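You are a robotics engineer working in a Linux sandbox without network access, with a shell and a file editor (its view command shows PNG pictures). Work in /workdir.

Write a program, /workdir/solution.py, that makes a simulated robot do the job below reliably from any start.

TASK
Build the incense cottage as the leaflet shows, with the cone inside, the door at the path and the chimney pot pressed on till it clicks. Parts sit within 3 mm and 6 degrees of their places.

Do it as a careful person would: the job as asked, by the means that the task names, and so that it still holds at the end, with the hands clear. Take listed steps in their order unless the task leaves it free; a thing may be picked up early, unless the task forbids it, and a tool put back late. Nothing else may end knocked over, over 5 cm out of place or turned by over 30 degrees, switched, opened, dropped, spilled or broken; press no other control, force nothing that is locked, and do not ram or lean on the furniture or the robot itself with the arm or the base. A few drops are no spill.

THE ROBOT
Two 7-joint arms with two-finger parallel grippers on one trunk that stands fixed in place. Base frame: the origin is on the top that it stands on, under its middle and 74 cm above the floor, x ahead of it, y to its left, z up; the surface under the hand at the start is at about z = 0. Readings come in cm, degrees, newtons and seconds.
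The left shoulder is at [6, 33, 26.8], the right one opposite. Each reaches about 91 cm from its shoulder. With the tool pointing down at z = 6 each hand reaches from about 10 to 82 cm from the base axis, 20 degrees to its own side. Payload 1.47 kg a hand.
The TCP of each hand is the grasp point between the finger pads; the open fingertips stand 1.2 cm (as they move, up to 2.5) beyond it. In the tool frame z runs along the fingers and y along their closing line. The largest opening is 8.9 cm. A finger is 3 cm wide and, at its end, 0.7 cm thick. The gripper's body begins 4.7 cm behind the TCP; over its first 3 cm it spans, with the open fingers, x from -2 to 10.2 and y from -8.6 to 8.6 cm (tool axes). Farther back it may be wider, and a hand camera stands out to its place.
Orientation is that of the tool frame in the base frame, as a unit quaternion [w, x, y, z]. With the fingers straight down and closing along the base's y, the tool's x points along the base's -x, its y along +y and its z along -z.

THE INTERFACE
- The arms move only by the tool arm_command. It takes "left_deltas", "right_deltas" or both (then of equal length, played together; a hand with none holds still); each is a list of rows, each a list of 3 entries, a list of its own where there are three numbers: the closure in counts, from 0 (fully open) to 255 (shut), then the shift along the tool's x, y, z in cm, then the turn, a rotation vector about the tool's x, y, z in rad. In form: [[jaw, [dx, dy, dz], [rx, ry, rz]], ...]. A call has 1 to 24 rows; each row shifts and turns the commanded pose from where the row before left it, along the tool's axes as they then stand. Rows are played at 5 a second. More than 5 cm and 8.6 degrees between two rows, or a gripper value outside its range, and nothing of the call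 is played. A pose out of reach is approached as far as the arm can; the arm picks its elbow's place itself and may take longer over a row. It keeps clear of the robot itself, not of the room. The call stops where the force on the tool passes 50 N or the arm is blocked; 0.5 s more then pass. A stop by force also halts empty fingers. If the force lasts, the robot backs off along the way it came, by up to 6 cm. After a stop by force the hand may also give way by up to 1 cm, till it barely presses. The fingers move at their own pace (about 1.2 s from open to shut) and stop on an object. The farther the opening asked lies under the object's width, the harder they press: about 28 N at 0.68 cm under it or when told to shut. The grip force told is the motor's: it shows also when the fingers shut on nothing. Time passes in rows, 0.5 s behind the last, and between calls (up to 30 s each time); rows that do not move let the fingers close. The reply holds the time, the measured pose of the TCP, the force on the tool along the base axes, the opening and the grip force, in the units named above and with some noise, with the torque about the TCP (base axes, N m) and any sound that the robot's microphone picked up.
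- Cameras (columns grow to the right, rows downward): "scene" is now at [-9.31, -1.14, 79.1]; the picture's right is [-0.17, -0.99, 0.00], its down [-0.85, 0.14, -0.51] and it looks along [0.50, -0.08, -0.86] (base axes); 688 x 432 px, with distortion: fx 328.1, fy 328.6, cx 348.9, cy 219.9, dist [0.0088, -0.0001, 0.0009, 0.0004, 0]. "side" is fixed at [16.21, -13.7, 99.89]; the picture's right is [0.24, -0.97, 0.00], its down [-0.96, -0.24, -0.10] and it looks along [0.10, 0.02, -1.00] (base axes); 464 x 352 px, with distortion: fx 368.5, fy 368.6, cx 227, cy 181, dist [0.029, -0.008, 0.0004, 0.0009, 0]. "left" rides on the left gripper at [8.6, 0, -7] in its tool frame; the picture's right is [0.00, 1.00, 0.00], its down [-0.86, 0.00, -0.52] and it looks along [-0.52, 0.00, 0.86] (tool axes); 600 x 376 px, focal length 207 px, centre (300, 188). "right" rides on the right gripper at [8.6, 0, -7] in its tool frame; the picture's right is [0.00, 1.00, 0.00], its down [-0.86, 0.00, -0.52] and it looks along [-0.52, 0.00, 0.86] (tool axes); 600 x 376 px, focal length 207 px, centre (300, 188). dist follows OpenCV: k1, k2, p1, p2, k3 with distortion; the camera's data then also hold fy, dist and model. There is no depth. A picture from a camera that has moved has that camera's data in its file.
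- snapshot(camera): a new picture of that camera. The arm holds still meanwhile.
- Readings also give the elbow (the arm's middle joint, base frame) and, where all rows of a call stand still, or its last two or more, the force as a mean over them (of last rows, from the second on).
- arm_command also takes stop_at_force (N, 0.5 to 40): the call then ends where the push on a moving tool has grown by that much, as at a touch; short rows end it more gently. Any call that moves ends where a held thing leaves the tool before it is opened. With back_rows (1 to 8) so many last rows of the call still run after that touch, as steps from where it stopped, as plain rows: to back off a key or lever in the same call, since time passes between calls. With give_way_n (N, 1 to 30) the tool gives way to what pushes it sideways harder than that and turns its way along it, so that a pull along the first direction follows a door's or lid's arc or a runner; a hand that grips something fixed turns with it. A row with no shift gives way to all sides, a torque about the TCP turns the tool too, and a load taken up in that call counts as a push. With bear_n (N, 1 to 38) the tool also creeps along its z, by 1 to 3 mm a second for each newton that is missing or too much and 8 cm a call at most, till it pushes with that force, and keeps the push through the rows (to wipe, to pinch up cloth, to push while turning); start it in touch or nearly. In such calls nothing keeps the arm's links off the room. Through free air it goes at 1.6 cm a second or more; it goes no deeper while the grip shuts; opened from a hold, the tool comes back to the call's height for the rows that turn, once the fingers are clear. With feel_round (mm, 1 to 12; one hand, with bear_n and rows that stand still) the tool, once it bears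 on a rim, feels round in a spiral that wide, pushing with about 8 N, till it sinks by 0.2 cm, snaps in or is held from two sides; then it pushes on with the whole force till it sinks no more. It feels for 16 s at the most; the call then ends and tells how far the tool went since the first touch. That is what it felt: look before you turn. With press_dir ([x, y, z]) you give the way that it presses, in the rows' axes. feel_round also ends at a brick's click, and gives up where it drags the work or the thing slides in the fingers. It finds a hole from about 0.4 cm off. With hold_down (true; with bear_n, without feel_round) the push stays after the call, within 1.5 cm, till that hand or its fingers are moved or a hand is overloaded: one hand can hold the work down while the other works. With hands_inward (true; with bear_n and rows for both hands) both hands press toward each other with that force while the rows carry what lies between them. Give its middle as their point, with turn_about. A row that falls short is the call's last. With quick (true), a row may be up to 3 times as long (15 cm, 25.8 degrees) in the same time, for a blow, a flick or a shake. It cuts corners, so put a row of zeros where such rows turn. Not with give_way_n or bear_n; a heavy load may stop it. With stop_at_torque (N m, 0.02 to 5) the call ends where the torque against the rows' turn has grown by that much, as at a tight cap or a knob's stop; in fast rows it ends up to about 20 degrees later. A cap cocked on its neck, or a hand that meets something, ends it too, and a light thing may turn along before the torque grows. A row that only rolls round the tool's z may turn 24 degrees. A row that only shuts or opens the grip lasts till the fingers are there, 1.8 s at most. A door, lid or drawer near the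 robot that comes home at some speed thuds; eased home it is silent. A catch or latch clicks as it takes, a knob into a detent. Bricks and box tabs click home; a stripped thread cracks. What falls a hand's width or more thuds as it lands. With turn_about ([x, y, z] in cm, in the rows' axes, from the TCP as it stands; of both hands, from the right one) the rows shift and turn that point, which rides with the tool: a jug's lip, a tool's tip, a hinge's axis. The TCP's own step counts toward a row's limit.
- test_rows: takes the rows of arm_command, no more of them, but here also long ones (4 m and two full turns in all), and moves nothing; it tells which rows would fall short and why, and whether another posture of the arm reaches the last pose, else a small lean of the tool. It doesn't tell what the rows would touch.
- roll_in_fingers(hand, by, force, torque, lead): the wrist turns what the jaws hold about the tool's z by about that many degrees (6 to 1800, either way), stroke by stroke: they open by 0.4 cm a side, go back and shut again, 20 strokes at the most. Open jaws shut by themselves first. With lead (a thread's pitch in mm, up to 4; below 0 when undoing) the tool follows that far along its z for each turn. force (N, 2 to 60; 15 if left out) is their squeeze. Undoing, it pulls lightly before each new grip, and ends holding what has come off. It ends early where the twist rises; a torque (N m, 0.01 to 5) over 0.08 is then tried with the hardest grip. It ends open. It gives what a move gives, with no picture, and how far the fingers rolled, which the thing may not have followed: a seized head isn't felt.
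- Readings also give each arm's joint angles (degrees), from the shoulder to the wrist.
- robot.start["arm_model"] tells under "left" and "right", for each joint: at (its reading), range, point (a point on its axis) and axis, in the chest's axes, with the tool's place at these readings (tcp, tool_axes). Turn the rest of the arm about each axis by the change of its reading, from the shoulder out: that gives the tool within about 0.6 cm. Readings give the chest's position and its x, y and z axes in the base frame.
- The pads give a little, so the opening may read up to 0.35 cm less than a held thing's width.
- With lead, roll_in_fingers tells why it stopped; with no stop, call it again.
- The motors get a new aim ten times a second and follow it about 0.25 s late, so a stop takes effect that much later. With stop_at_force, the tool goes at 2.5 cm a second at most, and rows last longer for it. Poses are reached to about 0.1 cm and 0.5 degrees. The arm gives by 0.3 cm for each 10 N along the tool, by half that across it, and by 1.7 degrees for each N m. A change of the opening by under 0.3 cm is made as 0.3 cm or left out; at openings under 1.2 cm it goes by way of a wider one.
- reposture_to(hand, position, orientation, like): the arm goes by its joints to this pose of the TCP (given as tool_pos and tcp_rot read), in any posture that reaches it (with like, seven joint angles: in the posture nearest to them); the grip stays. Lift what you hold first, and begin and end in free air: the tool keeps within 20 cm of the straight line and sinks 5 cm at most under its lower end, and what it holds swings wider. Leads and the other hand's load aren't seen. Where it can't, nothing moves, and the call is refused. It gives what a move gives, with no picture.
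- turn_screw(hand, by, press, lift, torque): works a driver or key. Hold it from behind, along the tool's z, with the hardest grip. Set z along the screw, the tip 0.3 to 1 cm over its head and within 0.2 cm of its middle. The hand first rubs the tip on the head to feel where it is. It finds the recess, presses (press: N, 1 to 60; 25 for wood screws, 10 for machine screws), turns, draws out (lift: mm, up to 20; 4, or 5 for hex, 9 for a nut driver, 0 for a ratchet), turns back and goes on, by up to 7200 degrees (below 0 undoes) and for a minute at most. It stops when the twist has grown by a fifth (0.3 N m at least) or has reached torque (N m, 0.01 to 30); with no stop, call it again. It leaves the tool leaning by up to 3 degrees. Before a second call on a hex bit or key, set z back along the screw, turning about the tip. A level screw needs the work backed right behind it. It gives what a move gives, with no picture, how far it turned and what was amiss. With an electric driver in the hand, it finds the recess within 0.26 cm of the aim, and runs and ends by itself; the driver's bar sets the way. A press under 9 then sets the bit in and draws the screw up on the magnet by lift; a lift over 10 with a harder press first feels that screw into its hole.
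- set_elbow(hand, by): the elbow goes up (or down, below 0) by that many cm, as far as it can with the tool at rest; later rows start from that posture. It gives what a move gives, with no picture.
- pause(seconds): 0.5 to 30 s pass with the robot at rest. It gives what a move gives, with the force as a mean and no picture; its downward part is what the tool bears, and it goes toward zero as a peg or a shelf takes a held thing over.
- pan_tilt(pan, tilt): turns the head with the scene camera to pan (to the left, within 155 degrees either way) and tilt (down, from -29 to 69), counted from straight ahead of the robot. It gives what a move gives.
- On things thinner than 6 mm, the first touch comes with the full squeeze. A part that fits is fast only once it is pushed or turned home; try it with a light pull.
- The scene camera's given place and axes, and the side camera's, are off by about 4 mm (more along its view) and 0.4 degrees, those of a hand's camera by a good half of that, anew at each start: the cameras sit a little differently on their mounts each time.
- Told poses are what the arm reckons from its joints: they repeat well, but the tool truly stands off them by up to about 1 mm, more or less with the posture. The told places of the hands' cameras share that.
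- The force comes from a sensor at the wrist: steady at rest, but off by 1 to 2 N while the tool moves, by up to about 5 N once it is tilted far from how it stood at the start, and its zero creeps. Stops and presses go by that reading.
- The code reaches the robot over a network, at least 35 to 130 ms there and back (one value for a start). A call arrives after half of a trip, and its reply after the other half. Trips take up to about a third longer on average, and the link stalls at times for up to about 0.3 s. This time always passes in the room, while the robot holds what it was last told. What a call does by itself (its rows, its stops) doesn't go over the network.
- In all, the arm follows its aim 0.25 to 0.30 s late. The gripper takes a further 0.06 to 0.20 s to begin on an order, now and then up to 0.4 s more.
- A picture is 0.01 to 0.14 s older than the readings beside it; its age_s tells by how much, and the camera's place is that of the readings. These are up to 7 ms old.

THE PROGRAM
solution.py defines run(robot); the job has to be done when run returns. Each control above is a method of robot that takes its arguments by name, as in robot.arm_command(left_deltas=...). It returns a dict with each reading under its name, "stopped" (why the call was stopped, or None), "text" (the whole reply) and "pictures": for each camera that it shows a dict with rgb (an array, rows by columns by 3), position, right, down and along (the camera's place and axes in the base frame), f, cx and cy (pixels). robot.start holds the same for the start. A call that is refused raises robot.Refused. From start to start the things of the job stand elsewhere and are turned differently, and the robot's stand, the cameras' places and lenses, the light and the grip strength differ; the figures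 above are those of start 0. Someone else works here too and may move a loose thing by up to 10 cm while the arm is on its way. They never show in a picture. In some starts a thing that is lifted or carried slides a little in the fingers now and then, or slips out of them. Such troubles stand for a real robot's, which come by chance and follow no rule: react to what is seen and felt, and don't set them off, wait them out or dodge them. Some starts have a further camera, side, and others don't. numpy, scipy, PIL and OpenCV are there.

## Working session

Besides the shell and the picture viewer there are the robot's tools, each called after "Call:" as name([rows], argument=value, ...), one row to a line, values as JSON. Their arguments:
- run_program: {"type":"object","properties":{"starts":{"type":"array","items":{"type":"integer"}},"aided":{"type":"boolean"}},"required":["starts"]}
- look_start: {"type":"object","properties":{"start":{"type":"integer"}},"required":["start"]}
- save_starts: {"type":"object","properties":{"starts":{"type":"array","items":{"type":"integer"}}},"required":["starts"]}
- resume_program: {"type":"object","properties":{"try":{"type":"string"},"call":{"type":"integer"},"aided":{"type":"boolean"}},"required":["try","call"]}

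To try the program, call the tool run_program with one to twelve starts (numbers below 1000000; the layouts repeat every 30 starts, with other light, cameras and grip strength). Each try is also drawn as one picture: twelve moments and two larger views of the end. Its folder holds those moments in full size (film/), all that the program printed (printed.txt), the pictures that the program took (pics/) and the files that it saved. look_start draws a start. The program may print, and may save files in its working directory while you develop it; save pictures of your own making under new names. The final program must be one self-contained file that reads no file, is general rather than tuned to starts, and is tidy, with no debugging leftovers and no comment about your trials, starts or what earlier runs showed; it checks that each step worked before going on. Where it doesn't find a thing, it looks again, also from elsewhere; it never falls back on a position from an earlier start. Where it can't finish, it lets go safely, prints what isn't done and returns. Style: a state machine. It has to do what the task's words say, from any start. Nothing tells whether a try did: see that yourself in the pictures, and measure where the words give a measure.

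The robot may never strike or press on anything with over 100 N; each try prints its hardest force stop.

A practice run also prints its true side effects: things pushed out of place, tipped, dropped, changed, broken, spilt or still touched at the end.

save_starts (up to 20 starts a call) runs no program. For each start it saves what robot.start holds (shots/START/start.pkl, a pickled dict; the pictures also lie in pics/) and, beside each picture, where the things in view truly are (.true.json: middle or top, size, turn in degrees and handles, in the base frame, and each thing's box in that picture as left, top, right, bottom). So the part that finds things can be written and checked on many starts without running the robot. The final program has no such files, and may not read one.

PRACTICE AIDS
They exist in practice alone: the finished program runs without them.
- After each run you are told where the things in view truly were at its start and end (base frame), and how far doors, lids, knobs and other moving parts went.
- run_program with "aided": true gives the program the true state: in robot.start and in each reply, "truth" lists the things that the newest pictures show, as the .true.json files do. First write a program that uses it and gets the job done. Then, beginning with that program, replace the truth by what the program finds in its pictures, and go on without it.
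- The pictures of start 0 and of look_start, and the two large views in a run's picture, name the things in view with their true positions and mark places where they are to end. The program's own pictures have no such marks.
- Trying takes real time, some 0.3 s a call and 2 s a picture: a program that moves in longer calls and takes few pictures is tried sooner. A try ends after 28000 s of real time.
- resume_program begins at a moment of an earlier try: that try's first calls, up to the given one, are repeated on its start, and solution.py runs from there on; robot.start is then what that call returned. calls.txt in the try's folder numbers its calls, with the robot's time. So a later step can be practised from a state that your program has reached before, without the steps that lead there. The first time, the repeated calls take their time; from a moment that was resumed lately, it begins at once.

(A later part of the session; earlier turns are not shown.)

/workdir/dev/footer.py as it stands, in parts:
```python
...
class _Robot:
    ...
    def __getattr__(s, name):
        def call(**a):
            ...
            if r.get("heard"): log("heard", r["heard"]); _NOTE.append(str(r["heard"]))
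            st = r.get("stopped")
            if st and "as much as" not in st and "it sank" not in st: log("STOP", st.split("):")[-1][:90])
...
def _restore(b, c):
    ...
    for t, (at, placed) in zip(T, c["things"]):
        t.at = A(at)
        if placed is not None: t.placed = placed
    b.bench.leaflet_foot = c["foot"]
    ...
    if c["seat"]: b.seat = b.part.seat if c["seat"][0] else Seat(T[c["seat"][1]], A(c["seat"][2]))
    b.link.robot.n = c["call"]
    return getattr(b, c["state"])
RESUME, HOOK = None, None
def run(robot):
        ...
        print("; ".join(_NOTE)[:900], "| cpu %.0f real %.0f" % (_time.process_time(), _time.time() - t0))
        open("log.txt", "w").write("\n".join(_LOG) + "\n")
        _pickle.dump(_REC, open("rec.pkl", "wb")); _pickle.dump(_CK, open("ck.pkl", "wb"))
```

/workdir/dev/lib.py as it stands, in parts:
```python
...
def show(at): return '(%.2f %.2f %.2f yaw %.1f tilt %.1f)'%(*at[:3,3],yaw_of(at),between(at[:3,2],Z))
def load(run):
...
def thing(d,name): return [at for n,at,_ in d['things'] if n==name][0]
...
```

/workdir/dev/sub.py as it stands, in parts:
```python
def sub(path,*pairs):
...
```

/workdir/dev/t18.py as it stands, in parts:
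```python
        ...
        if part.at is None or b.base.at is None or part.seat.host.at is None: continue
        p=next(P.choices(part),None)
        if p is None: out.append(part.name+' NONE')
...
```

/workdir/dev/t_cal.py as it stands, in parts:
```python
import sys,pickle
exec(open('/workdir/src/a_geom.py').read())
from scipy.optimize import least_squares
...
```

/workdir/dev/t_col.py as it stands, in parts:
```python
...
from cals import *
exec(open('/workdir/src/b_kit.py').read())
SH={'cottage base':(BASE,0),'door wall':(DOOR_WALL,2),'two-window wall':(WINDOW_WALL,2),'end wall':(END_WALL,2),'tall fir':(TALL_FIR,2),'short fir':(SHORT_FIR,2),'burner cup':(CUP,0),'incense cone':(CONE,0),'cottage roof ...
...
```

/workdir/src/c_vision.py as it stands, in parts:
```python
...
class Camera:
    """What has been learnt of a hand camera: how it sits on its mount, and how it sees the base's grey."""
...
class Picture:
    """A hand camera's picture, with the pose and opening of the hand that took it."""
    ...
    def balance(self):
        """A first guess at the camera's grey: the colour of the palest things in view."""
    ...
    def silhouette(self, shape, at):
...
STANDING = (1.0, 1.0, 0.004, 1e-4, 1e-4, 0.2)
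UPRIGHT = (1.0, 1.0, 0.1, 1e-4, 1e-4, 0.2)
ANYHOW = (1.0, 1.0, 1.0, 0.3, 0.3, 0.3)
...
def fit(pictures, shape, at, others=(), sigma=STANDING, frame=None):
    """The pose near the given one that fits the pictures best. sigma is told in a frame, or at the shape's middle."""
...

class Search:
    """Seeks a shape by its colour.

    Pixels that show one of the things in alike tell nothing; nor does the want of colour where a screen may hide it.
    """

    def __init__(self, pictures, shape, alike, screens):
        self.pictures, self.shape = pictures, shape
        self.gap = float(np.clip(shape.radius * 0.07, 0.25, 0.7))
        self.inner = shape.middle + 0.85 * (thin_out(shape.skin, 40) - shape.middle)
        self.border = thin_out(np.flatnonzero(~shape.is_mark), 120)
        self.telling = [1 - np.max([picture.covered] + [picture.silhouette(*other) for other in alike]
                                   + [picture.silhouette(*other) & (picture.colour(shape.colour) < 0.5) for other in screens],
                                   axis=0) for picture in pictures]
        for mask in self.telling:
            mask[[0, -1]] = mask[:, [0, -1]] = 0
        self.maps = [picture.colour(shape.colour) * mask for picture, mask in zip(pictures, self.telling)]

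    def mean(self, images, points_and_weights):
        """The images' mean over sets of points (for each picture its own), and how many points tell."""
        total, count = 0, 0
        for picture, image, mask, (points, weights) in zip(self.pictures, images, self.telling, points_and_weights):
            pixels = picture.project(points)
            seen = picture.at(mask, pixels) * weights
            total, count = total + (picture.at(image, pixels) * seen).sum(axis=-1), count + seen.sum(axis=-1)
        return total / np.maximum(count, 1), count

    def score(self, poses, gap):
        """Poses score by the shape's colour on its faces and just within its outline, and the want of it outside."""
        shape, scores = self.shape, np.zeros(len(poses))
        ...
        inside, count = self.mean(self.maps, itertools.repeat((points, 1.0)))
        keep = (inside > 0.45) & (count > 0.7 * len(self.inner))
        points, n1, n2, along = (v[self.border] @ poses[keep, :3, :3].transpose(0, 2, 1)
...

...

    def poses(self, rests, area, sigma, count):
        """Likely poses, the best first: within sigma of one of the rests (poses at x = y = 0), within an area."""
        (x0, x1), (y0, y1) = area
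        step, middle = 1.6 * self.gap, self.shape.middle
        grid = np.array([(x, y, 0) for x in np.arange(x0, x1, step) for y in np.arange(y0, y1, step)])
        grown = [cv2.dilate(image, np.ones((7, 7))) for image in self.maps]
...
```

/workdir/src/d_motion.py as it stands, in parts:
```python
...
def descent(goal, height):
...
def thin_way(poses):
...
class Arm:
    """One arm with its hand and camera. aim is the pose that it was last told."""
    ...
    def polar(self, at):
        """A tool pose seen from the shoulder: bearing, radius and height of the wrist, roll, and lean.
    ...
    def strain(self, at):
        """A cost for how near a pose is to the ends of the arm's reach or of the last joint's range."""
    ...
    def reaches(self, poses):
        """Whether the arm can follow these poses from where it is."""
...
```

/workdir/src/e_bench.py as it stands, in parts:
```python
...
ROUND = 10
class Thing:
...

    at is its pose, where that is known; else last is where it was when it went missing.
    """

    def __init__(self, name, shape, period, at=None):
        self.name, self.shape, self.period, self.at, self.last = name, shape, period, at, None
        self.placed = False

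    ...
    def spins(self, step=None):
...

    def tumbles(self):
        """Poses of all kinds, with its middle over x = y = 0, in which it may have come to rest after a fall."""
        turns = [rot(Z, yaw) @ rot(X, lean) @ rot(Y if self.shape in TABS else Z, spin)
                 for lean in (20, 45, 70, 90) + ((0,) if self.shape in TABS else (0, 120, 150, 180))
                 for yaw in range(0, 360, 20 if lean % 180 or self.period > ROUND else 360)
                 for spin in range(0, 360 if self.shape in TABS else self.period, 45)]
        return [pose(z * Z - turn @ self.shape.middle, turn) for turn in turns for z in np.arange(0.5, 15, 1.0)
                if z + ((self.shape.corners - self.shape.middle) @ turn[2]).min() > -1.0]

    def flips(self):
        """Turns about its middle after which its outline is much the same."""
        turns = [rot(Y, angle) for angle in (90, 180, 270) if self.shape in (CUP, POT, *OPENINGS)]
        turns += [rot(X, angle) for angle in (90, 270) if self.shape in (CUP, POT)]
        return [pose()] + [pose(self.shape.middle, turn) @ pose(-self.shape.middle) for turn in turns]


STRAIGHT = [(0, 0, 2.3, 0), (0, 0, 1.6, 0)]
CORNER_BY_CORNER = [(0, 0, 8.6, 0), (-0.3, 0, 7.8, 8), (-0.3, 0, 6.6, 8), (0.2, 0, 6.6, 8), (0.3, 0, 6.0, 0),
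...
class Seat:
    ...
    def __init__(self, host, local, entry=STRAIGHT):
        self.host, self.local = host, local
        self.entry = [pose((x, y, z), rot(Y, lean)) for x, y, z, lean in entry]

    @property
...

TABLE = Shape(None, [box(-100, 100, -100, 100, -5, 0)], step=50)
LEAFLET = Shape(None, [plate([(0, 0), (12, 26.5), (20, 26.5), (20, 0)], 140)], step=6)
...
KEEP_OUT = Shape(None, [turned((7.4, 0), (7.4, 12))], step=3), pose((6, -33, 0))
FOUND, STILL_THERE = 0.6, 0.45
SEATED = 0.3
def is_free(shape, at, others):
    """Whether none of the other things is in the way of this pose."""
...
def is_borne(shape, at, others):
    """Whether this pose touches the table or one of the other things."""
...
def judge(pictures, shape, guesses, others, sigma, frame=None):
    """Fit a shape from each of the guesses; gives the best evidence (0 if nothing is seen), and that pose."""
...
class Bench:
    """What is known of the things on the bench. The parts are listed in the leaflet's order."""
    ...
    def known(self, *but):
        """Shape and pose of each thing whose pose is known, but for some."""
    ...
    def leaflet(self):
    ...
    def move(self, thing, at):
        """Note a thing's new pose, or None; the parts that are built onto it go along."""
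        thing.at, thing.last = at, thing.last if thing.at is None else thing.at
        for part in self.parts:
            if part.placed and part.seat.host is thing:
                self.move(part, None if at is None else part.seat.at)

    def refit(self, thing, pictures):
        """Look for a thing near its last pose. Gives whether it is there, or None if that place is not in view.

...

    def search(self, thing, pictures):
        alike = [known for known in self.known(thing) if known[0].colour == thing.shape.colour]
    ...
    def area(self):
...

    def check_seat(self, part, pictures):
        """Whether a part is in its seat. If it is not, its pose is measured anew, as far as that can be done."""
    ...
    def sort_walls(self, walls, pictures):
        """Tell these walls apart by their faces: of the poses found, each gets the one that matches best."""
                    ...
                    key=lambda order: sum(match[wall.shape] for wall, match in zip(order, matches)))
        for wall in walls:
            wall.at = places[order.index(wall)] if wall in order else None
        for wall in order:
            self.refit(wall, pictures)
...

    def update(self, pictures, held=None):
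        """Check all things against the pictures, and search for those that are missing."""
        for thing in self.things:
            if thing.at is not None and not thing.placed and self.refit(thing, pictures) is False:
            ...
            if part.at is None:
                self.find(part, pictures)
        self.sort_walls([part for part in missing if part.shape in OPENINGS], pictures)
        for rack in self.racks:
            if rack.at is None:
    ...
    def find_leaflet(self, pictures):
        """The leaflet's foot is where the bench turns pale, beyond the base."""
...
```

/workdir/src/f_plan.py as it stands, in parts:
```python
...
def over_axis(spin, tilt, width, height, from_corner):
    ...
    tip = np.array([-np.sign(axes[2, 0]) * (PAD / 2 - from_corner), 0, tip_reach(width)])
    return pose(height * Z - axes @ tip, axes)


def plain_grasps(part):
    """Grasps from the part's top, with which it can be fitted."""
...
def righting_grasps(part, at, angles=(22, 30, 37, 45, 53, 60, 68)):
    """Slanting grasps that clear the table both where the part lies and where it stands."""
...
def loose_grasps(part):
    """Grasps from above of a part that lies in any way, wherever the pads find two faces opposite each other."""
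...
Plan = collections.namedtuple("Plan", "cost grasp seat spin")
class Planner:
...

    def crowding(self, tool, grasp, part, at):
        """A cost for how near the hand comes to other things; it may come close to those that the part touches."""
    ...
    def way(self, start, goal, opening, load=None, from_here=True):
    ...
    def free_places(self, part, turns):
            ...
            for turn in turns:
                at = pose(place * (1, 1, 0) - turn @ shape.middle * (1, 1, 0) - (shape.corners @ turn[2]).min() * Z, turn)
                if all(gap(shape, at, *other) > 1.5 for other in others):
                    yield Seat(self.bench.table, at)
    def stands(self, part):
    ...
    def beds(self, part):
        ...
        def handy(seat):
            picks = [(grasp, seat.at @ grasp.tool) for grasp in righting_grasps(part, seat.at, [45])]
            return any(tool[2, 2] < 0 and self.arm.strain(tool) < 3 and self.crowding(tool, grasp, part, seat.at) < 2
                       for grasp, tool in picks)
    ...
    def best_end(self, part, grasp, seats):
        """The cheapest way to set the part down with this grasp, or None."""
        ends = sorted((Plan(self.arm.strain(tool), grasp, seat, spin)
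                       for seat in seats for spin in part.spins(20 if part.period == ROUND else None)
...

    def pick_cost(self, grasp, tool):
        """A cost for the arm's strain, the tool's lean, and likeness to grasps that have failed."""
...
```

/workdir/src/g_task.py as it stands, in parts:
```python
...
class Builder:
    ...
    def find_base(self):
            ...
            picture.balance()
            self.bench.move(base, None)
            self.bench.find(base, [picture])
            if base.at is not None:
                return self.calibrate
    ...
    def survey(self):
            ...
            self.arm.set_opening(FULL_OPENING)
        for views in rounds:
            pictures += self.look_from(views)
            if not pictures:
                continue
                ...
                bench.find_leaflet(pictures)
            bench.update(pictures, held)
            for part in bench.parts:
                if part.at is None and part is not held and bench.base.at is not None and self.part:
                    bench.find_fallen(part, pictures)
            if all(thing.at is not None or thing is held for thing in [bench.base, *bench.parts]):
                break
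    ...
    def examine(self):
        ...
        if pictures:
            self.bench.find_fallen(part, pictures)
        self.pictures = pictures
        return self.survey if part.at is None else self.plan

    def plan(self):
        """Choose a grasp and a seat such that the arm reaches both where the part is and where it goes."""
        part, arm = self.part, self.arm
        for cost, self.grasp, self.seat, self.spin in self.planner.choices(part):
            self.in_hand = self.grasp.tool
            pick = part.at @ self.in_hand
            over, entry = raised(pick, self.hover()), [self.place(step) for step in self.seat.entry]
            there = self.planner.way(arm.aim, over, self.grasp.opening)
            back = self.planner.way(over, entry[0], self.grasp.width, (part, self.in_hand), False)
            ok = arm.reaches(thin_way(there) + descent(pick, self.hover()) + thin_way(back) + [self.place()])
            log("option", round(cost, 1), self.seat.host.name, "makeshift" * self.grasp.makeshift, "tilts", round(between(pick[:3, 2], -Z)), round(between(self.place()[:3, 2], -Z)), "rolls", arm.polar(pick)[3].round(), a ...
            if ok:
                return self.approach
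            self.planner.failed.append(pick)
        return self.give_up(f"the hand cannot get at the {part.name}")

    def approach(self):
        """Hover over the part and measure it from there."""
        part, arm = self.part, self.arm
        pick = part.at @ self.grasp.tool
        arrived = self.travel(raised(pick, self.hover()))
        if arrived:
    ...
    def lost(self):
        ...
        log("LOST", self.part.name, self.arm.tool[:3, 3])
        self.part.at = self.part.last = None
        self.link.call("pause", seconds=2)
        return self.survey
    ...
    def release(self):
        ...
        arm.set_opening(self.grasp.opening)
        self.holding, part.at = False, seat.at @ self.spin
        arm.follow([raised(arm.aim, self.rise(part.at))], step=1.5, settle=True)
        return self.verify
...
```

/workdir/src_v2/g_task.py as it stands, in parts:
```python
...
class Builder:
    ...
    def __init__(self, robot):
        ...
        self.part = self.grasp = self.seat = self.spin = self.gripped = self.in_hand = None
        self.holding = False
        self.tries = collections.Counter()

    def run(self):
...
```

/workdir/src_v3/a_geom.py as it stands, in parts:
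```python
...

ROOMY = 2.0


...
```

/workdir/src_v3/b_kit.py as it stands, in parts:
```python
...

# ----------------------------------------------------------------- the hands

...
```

View /tmp/a.png

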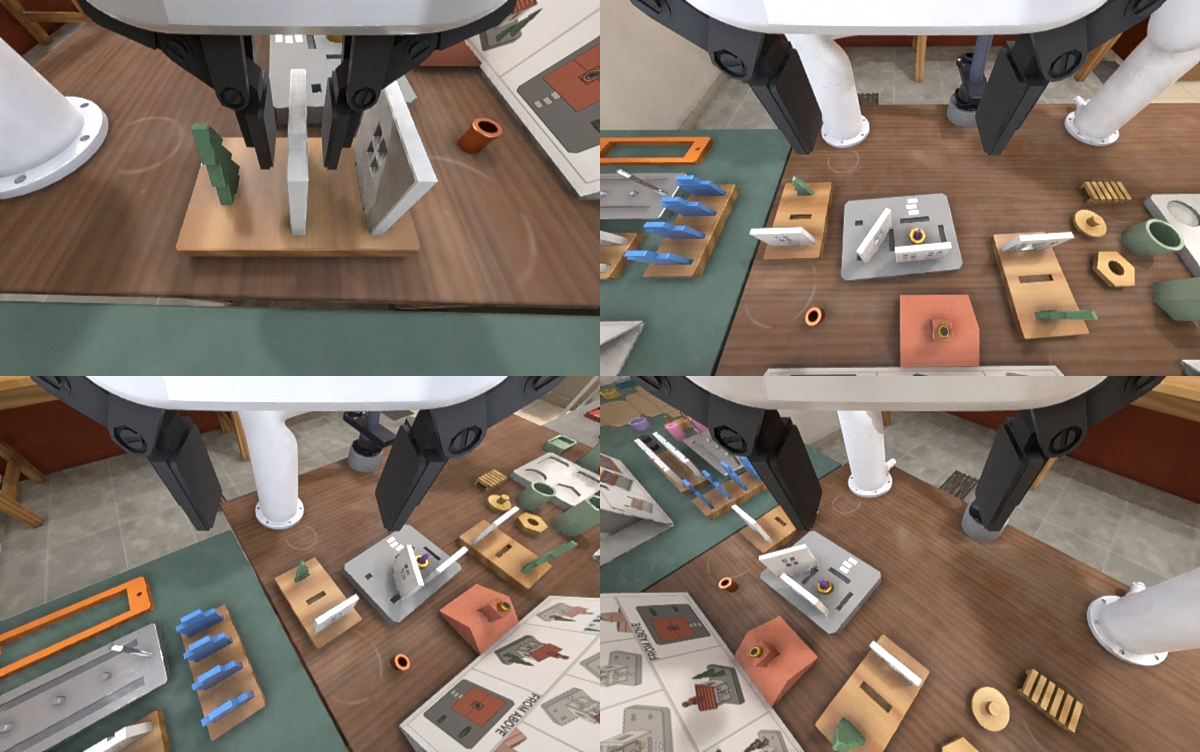

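```bash
cd /workdir && cat > /tmp/e6.py <<'EOF'
exec(open('/workdir/dev/sub.py').read())
sub('c_vision.py',
("""    None: [""","""    "white": [((-999, 999), (-1, 0.17), (1.13, 9))],
    None: ["""))
s=open('src/c_vision.py').read()
a=s.index('class Search:'); b=s.index('    def mean(self, images')
s=s[:a]+'''class Search:
    """Seeks a shape by its colour, among the things that are known.

    Pixels that show a thing of its colour tell nothing; nor does the want of colour where a thing may hide it.
    Against the base, which is pale too, a wall shows only where it is brighter.
    """

    def __init__(self, pictures, shape, known):
        self.pictures, self.shape = pictures, shape
        self.gap = float(np.clip(shape.radius * 0.07, 0.25, 0.7))
        self.inner = shape.middle + 0.85 * (thin_out(shape.skin, 40) - shape.middle)
        self.border = thin_out(np.flatnonzero(~shape.is_mark), 120)
        self.maps, self.telling = [], []
        for picture in pictures:
            colour, telling = picture.colour(shape.colour).copy(), np.float32(picture.covered == 0)
            telling[[0, -1]] = telling[:, [0, -1]] = 0
            for other, at in known:
                inside = picture.silhouette(other, at) > 0
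                if other is BASE and shape.colour == "pale":
                    colour[inside] = picture.colour("white")[inside]
                    telling[inside] *= np.maximum(colour[inside], 0.4)
                elif other.colour == shape.colour or other is LEAFLET:
                    telling[inside] = 0
                elif other not in (BASE, *RACKS):
                    telling[inside] *= colour[inside] > 0.5
            self.maps.append(colour * (telling > 0))
            self.telling.append(telling)

'''+s[b:]
open('src/c_vision.py','w').write(s)
s=open('src/e_bench.py').read()
a=s.index('TABLE = Shape('); b=s.index('FOUND, STILL_THERE')
fixed=s[a:b]; s=s[:a]+s[b:]
a=s.index('    def tumbles(self):'); b=s.index('    def flips(self):')
s=s[:a]+'''    def tumbles(self):
        """Poses of all kinds, with its middle over x = y = 0, in which it may have come to rest after a fall."""
        shape = self.shape
        if shape in TABS:
            period = 90 if shape in OPENINGS else 360
            level = [rot(Z, yaw) @ rot(X, 90) for yaw in range(0, period, 10)]
            leaning = [rot(Z, yaw) @ rot(X, lean) @ rot(Y, spin) for lean in (0, 22, 45, 68)
                       for yaw in range(0, 360 if lean else 180, 20) for spin in range(0, period, 45)]
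            rests = [*itertools.product(level, (0, 2.2, 8.8)), *itertools.product(leaning, (0, 1.2, 2.4))]
        else:
            turns = [rot(Z, yaw) @ rot(X, lean) @ rot(Z, spin) for lean in (0, 20, 45, 70, 90, 120, 150, 180)
                     for yaw in range(0, 360, 20 if lean % 180 else 360)
                     for spin in range(0, self.period, 45 if lean % 180 else 15)]
            rests = itertools.product(turns, np.arange(0, 10, 2.2) if shape is ROOF else np.arange(0, 16, 0.8))
        return [resting(shape, turn, (0, 0, z)) for turn, z in rests]

'''+s[b:]
a=s.index('    def search(self, thing, pictures):'); b=s.index('    def check_seat(')
s=s[:a]+'''    def search(self, thing, pictures, rests, sigma, count, reach):
        """Likely poses of a thing on the bench, within reach of where it was last seen."""
        low, high = np.array([-4, -62]), np.array([(self.leaflet_foot or 64) + 1, 38])
        if thing.seen is not None:
            low, high = np.maximum(low, thing.seen[:2] - reach), np.minimum(high, thing.seen[:2] + reach)
        others = self.known(thing)
        poses = Search(pictures, thing.shape, others + self.leaflet()).poses(rests, low, high, sigma, count)
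        return [at for at in poses if is_free(thing.shape, at, others)]

    def find(self, thing, pictures, reach=np.inf):
        """Search for a thing that stands. Other missing parts of its colour that turn up are noted too."""
        rivals = [thing] if thing is self.base else [p for p in self.parts if p.shape.colour == thing.shape.colour]
        for guess in self.search(thing, pictures, thing.rests(), STANDING, 3 + len(rivals), reach):
            missing = {other.shape: other for other in reversed(rivals) if other.at is None}
            if missing and is_free(thing.shape, guess, self.known()):
                guesses = [guess @ spin for spin in thing.spins(180)] if thing.period == 360 else [guess]
                score, at, shape = max(((*judge(pictures, shape, guesses, self.known(), UPRIGHT), shape)
                                        for shape in missing), key=first)
                log("candidate", thing.name, round(score, 2), at[:3, 3].round(1))
                if score > (FOUND if missing[shape].seen is None else SURE) and is_free(shape, at, self.known()):
                    self.move(missing[shape], at)

    def find_fallen(self, part, pictures, reach):
        """Search for a part that may lie in any way."""
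        others = self.known(part)
        guesses = self.search(part, pictures, part.tumbles(), ANYHOW, 8, reach)[:4] + [part.at] * (part.at is not None)
        fits = [judge(pictures, part.shape, [guess @ flip], others, ANYHOW) for guess in guesses for flip in part.flips()]
        score, at = max((fit for fit in fits if is_borne(part.shape, fit[1], others)), key=first, default=(0, None))
        log("fallen", part.name, round(score, 2), at is not None and (carry(at, part.shape.middle).round(1), round(between(at[:3, 2], Z))))
        self.move(part, at if score > FOUND else None)

'''+s[b:]
open('src/e_bench.py','w').write(s)
k=open('src/b_kit.py').read(); a=k.index('# ----------------------------------------------------------------- the hands')
open('src/b_kit.py','w').write(k[:a]+'# What else is in the way: the table, the leaflet, unknown things beside the kit, and the robot itself.\n'+fixed+'\n'+k[a:])
sub('c_vision.py',
("""    def poses(self, rests, area, sigma, count):
        \"\"\"Likely poses, the best first: within sigma of one of the rests (poses at x = y = 0), within an area.\"\"\"
        (x0, x1), (y0, y1) = area
""","""    def poses(self, rests, low, high, sigma, count):
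        \"\"\"Likely poses, the best first: within sigma of one of the rests (poses at x = y = 0), between two corners.\"\"\"
        (x0, y0), (x1, y1) = low, high
"""),
("""for y in np.arange(y0, y1, step)])""","""for y in np.arange(y0, y1, step)]).reshape(-1, 3)"""),
("""        keep = (inside > 0.45) & (count > 0.7 * len(self.inner))""","""        keep = (inside > 0.45) & (count > 0.6 * len(self.inner))"""))
sub('a_geom.py',
("""ROOMY = 2.0
""","""def resting(shape, turn, place):
    \"\"\"The pose, turned so, with the shape's middle over a place and its lowest point at that height.\"\"\"
    return pose(place - turn @ shape.middle * (1, 1, 0) - (shape.corners @ turn[2]).min() * Z, turn)


ROOMY = 2.0
"""))
sub('e_bench.py',
("""    at is its pose, where that is known; else last is where it was when it went missing.
""","""    at is its pose, where that is known; else last is its pose when it went missing, if it may still be there.
    seen is where its middle was seen last.
"""),
("""        self.name, self.shape, self.period, self.at, self.last = name, shape, period, at, None
""","""        self.name, self.shape, self.period, self.at = name, shape, period, at
        self.last = self.seen = None
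"""),
("FOUND, STILL_THERE = 0.6, 0.45","SURE, FOUND, STILL_THERE = 0.75, 0.6, 0.45"),
("""        thing.at, thing.last = at, thing.last if thing.at is None else thing.at
""","""        thing.at, thing.last = at, thing.last if thing.at is None else thing.at
        if at is not None:
            thing.seen = carry(at, thing.shape.middle)
"""),
("""        self.entry = [pose((x, y, z), rot(Y, lean)) for x, y, z, lean in entry]
""","""        level = inverse(local) @ flat(*local[:3, 3], yaw_of(local))
        self.entry = [level @ pose((x, y, z), rot(Y, lean)) @ inverse(level) for x, y, z, lean in entry]
"""),
("""    def update(self, pictures, held=None):
        \"\"\"Check all things against the pictures, and search for those that are missing.\"\"\"
""","""    def update(self, pictures, held=None, reach=np.inf):
        \"\"\"Check all things against the pictures, and search for those that are missing.\"\"\"
"""),
("""                self.find(part, pictures)
        self.sort_walls([part for part in missing if part.shape in OPENINGS], pictures)
""","""                self.find(part, pictures, reach)
        self.sort_walls([part for part in missing if part.shape in OPENINGS], pictures)
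        for part in missing:
            if part.at is None and part.seen is not None:
                self.find_fallen(part, pictures, reach)
"""),
("""        for wall in walls:
            wall.at = places[order.index(wall)] if wall in order else None
""","""        for wall in walls:
            self.move(wall, places[order.index(wall)] if wall in order else None)
"""))
s=open('src/f_plan.py').read()
a=s.index('    def pick_cost(')
s=s[:a]+'''    def best_plan(self, part, grasps, seats, limit):
        """The cheapest plan that brings the part to one of the seats, or None."""
        picks = [(self.effort(tool) + (between(tool[:3, 2], -Z) / (25 if grasp.makeshift else 12)) ** 2, grasp, tool)
                 for grasp in grasps for tool in [part.at @ grasp.tool] if tool[2, 2] < -0.25]
        best = None
        for cost, grasp, tool in sorted(picks, key=first):
            if cost > limit - 0.3:
                break
            cost += self.crowding(tool, grasp, part, part.at)
            end = cost < limit and self.best_end(part, grasp, seats)
            if end and cost + end.cost < limit:
                best, limit = end, cost + end.cost
        return best and best._replace(cost=limit)

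    def plan(self, part):
        """A plan for a part: straight to its seat; else to where it stands, or at least lies handier, to be gripped anew."""
        return (self.best_plan(part, plain_grasps(part), [part.seat], 35)
                or self.best_plan(part, [*plain_grasps(part), *righting_grasps(part, part.at), *loose_grasps(part)],
                                  self.stands(part), 35)
                or self.best_plan(part, loose_grasps(part), self.beds(part), 60))
'''
open('src/f_plan.py','w').write(s)
sub('f_plan.py',
("""                at = pose(place * (1, 1, 0) - turn @ shape.middle * (1, 1, 0) - (shape.corners @ turn[2]).min() * Z, turn)
""","""                at = resting(shape, turn, place - Z)
"""),
("""self.arm.strain(tool) < 3 and""","""self.effort(tool) < 3 and"""),
("""Plan(self.arm.strain(tool), grasp, seat, spin)""","""Plan(self.effort(tool), grasp, seat, spin)"""),
("""    def crowding(self, tool""","""    def effort(self, tool):
        \"\"\"A cost for the arm's strain at a pose, and for its likeness to poses that have failed.\"\"\"
        return self.arm.strain(tool) + 18 * sum(norm(tool[:3, 3] - other[:3, 3]) < 4 and apart(tool, other)[1] < 25
                                                for other in self.failed)

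    def crowding(self, tool"""))
s=open('src/g_task.py').read()
a=s.index('    def plan(self):'); b=s.index('    def approach(self):')
s=s[:a]+'''    def plan(self):
        """Choose a grasp and a seat such that the arm reaches both where the part is and where it goes."""
        part, arm = self.part, self.arm
        if part.period == ROUND:
            self.bench.square_up(part)
        plan = self.again("plan", 60) and self.planner.plan(part)
        if not plan:
            return self.give_up(f"the hand cannot get at the {part.name}")
        _, self.grasp, self.seat, self.spin = plan
        self.in_hand = self.grasp.tool
        pick = part.at @ self.in_hand
        over = raised(pick, self.hover())
        there = thin_way(self.planner.way(arm.aim, over, self.grasp.opening)) + descent(pick, self.hover())
        back = thin_way(self.planner.way(over, self.place(self.seat.entry[0]), self.grasp.width, (part, self.in_hand), False))
        log("option", round(plan.cost, 1), self.seat.host.name, self.seat.at[:3, 3].round(), "makeshift" * self.grasp.makeshift, "tilts", round(between(pick[:3, 2], -Z)), round(between(self.place()[:3, 2], -Z)), "rolls", arm.polar(pick)[3].round(), arm.polar(self.place())[3].round())
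        if arm.reaches(there + back + [self.place()]):
            return self.approach
        self.planner.failed.append(self.place() if arm.reaches(there) else pick)
        return self.plan

'''+s[b:]
open('src/g_task.py','w').write(s)
sub('g_task.py',
("""        for views in rounds:
            pictures += self.look_from(views)
""","""        for views, reach in zip(rounds, (20, 20, np.inf, np.inf)):
            pictures += self.look_from(views)
"""),
("""            bench.update(pictures, held)
            for part in bench.parts:
                if part.at is None and part is not held and bench.base.at is not None and self.part:
                    bench.find_fallen(part, pictures)
""","""            bench.update(pictures, held, reach)
"""),
("""            self.bench.find_fallen(part, pictures)
""","""            self.bench.find_fallen(part, pictures, 2.5)
"""),
("""        self.part.at = self.part.last = None
        self.link.call""","""        self.part.at, self.part.last, self.part.seen = None, None, self.arm.tool[:3, 3]
        self.link.call"""),
("""        self.holding, part.at = False, seat.at @ self.spin
""","""        self.holding = False
        self.bench.move(part, seat.at @ self.spin)
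"""),
("""            self.bench.move(base, None)
            self.bench.find(base, [picture])
""","""            base.at = base.seen = None
            self.bench.find(base, [picture])
"""))
sub('e_bench.py',
("""    def refit(self, thing, pictures):
""","""    def square_up(self, part):
        \"\"\"Spin a round part's frame so that its grasps run along and across the nearest straight thing.\"\"\"
        _, at = min(((shape.depth(carry(inverse(at), part.at[:3, 3])), at) for shape, at in self.known(part)
                     if shape not in (CUP, CONE, POT)), key=first)
        part.at = part.at @ flat(0, 0, 0, yaw_of(inverse(part.at) @ at))

    def refit(self, thing, pictures):
"""))
EOF
python3 /tmp/e6.py && python3 - <<'EOF'
s=open('/workdir/dev/footer.py').read()
s=s.replace('''            st = r.get("stopped")''','''            if name == "test_rows" and "fall short" in r["text"]: log("unreached", r["text"][:150].replace("\\n", " "))
            st = r.get("stopped")''')
s=s.replace('''    return p
Arm.look''','''    if b.state_name == "survey" and b.part: _dump()
    return p
def _dump():
    open("log.txt", "w").write("\\n".join(_LOG) + "\\n")
    _pickle.dump(_REC, open("rec.pkl", "wb")); _pickle.dump(_CK, open("ck.pkl", "wb"))
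Arm.look''')
s=s.replace('''        open("log.txt", "w").write("\\n".join(_LOG) + "\\n")
        _pickle.dump(_REC, open("rec.pkl", "wb")); _pickle.dump(_CK, open("ck.pkl", "wb"))''','        _dump()')
s=s.replace('''        t.at = A(at)
''','''        t.at = A(at); t.seen = None if at is None else carry(t.at, t.shape.middle)
''').replace('''    b.link.robot.n = c["call"]''','''    b.link.robot.n = c["call"]
    for t in b.bench.parts:
        if t.seen is None: t.seen = b.arm.tool[:3, 3]''')
open('/workdir/dev/footer.py','w').write(s)
for f in ('t18','t21'):
    s=open(f'/workdir/dev/{f}.py').read().replace("next(P.choices(part),None)","(part.period==ROUND and b.square_up(part)) or P.plan(part)"); open(f'/workdir/dev/{f}.py','w').write(s)
EOF
./build.sh && cat > /tmp/v.py <<'EOF'
exec(open('/workdir/dev/lib.py').read())
from PIL import Image
def log(*a): print('    ',*a)
cam=Camera(); cam.calibrated=True
def pic(f):
    j=json.load(open(f[:-3]+'json')); j['rgb']=np.array(Image.open(f).convert('RGB'))
    eye=pose(j['position'],np.column_stack([j['right'],j['down'],j['along']])); c=pose((8.6,0,-7),np.column_stack([(0,1,0),unit((-.86,0,-.52)),unit((-.52,0,.86))]))
    return Picture(j,cam,eye@inverse(c),8.9)
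F=sorted(glob.glob('runs/035_start51/pics/*right.png')); P=[pic(f) for f in F[2:6]]; P[0].balance()
b=Bench(); b.base.at=calibrate(cam,P,flat(35.4,-18.8,0,-85),[]); P=[pic(f) for f in F[-3:]]; b.find_leaflet(P)
for k in (0,1,2): b.parts[k].placed=True; b.move(b.parts[k],b.parts[k].seat.at)
for k,a in {4:(37.2,-38.2,2,-89),5:(38.4,4.1,2,-87),6:(50.5,-13,0,-90),7:(48.8,-32.1,0,0),8:(26.8,-38.4,2,-89),9:(48.8,4.7,2,-87)}.items(): b.move(b.parts[k],flat(*a))
b.parts[3].seen=np.array([37,-25,10.]); t=time.time(); b.update(P,None,20); print(time.time()-t,b.parts[3].at is not None and show(b.parts[3].at))
EOF
python3 /tmp/v.py | tail -12;  python3 dev/t18.py "range(30)" 10 | grep -v "^[0-9]* two-window wall 9/[0-9]*°$"
```

```text
     refit short fir 0.82 [ 0.04 -0.31  0.02] 0.2
     refit tall fir 0.66 [-0.01 -0.   -0.13] 3.7
     seat incense cone 0.59 0.66 0.11 6.4
     seat two-window wall 0.72 0.75 0.04 0.6
     candidate outer end wall 0.52 [ 37.2 -23.1   2.1]
     candidate outer end wall 0.39 [ 29.8 -16.3   2. ]
     candidate outer end wall 0.37 [ 31.1 -16.2   1.9]
     faces []
     fallen outer end wall 0.59 (array([ 37.3, -23.3,   6.5]), 96)
     rack [np.int64(2), np.int64(1), np.int64(1), np.int64(1), np.int64(2), np.int64(1)] 0.77
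     rack [np.int64(1), np.int64(2), np.int64(1), np.int64(1), np.int64(1), np.int64(2)] 0.74
5.682222127914429 False
7 burner cup 9/30°; two-window wall 9/0°
9 incense cone 11/30°; two-window wall 9/0°; short fir 10/30°
10 burner cup 11/30°; two-window wall 9/0°
11 two-window wall 9/0°; short fir 9/30°
12 two-window wall 9/0°; short fir 10/30°
16 burner cup 16/22° via table; two-window wall 9/0°
19 burner cup 15/30°; two-window wall 9/0°
20 burner cup 17/30°; two-window wall 9/0°
23 two-window wall 9/0°; short fir 9/30°
27 incense cone 8/30°; two-window wall 9/0°; short fir 12/30°
```

```bash
cd /workdir && ls && wc -l src/*.py dev/footer.py && cat build.sh && ls runs 2>/dev/null | tail
```

```text
build.sh
dev
pics
runs
shots
solution.py
src
src_v1
src_v2
src_v3
start0
tab.py
tab.txt
view
  213 src/a_geom.py
  108 src/b_kit.py
  364 src/c_vision.py
  188 src/d_motion.py
  292 src/e_bench.py
  203 src/f_plan.py
  437 src/g_task.py
   84 dev/footer.py
 1889 total
#!/bin/sh
cd /workdir && cat src/*.py > solution.py && if [ "$1" != final ]; then cat dev/footer.py $1 >> solution.py; fi && python3 -c "import ast;ast.parse(open('solution.py').read())"
029_start44
029_start45
029_start47
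029_start48
029_start50
034_start50
035_start44
035_start48
035_start51
035_start52
```

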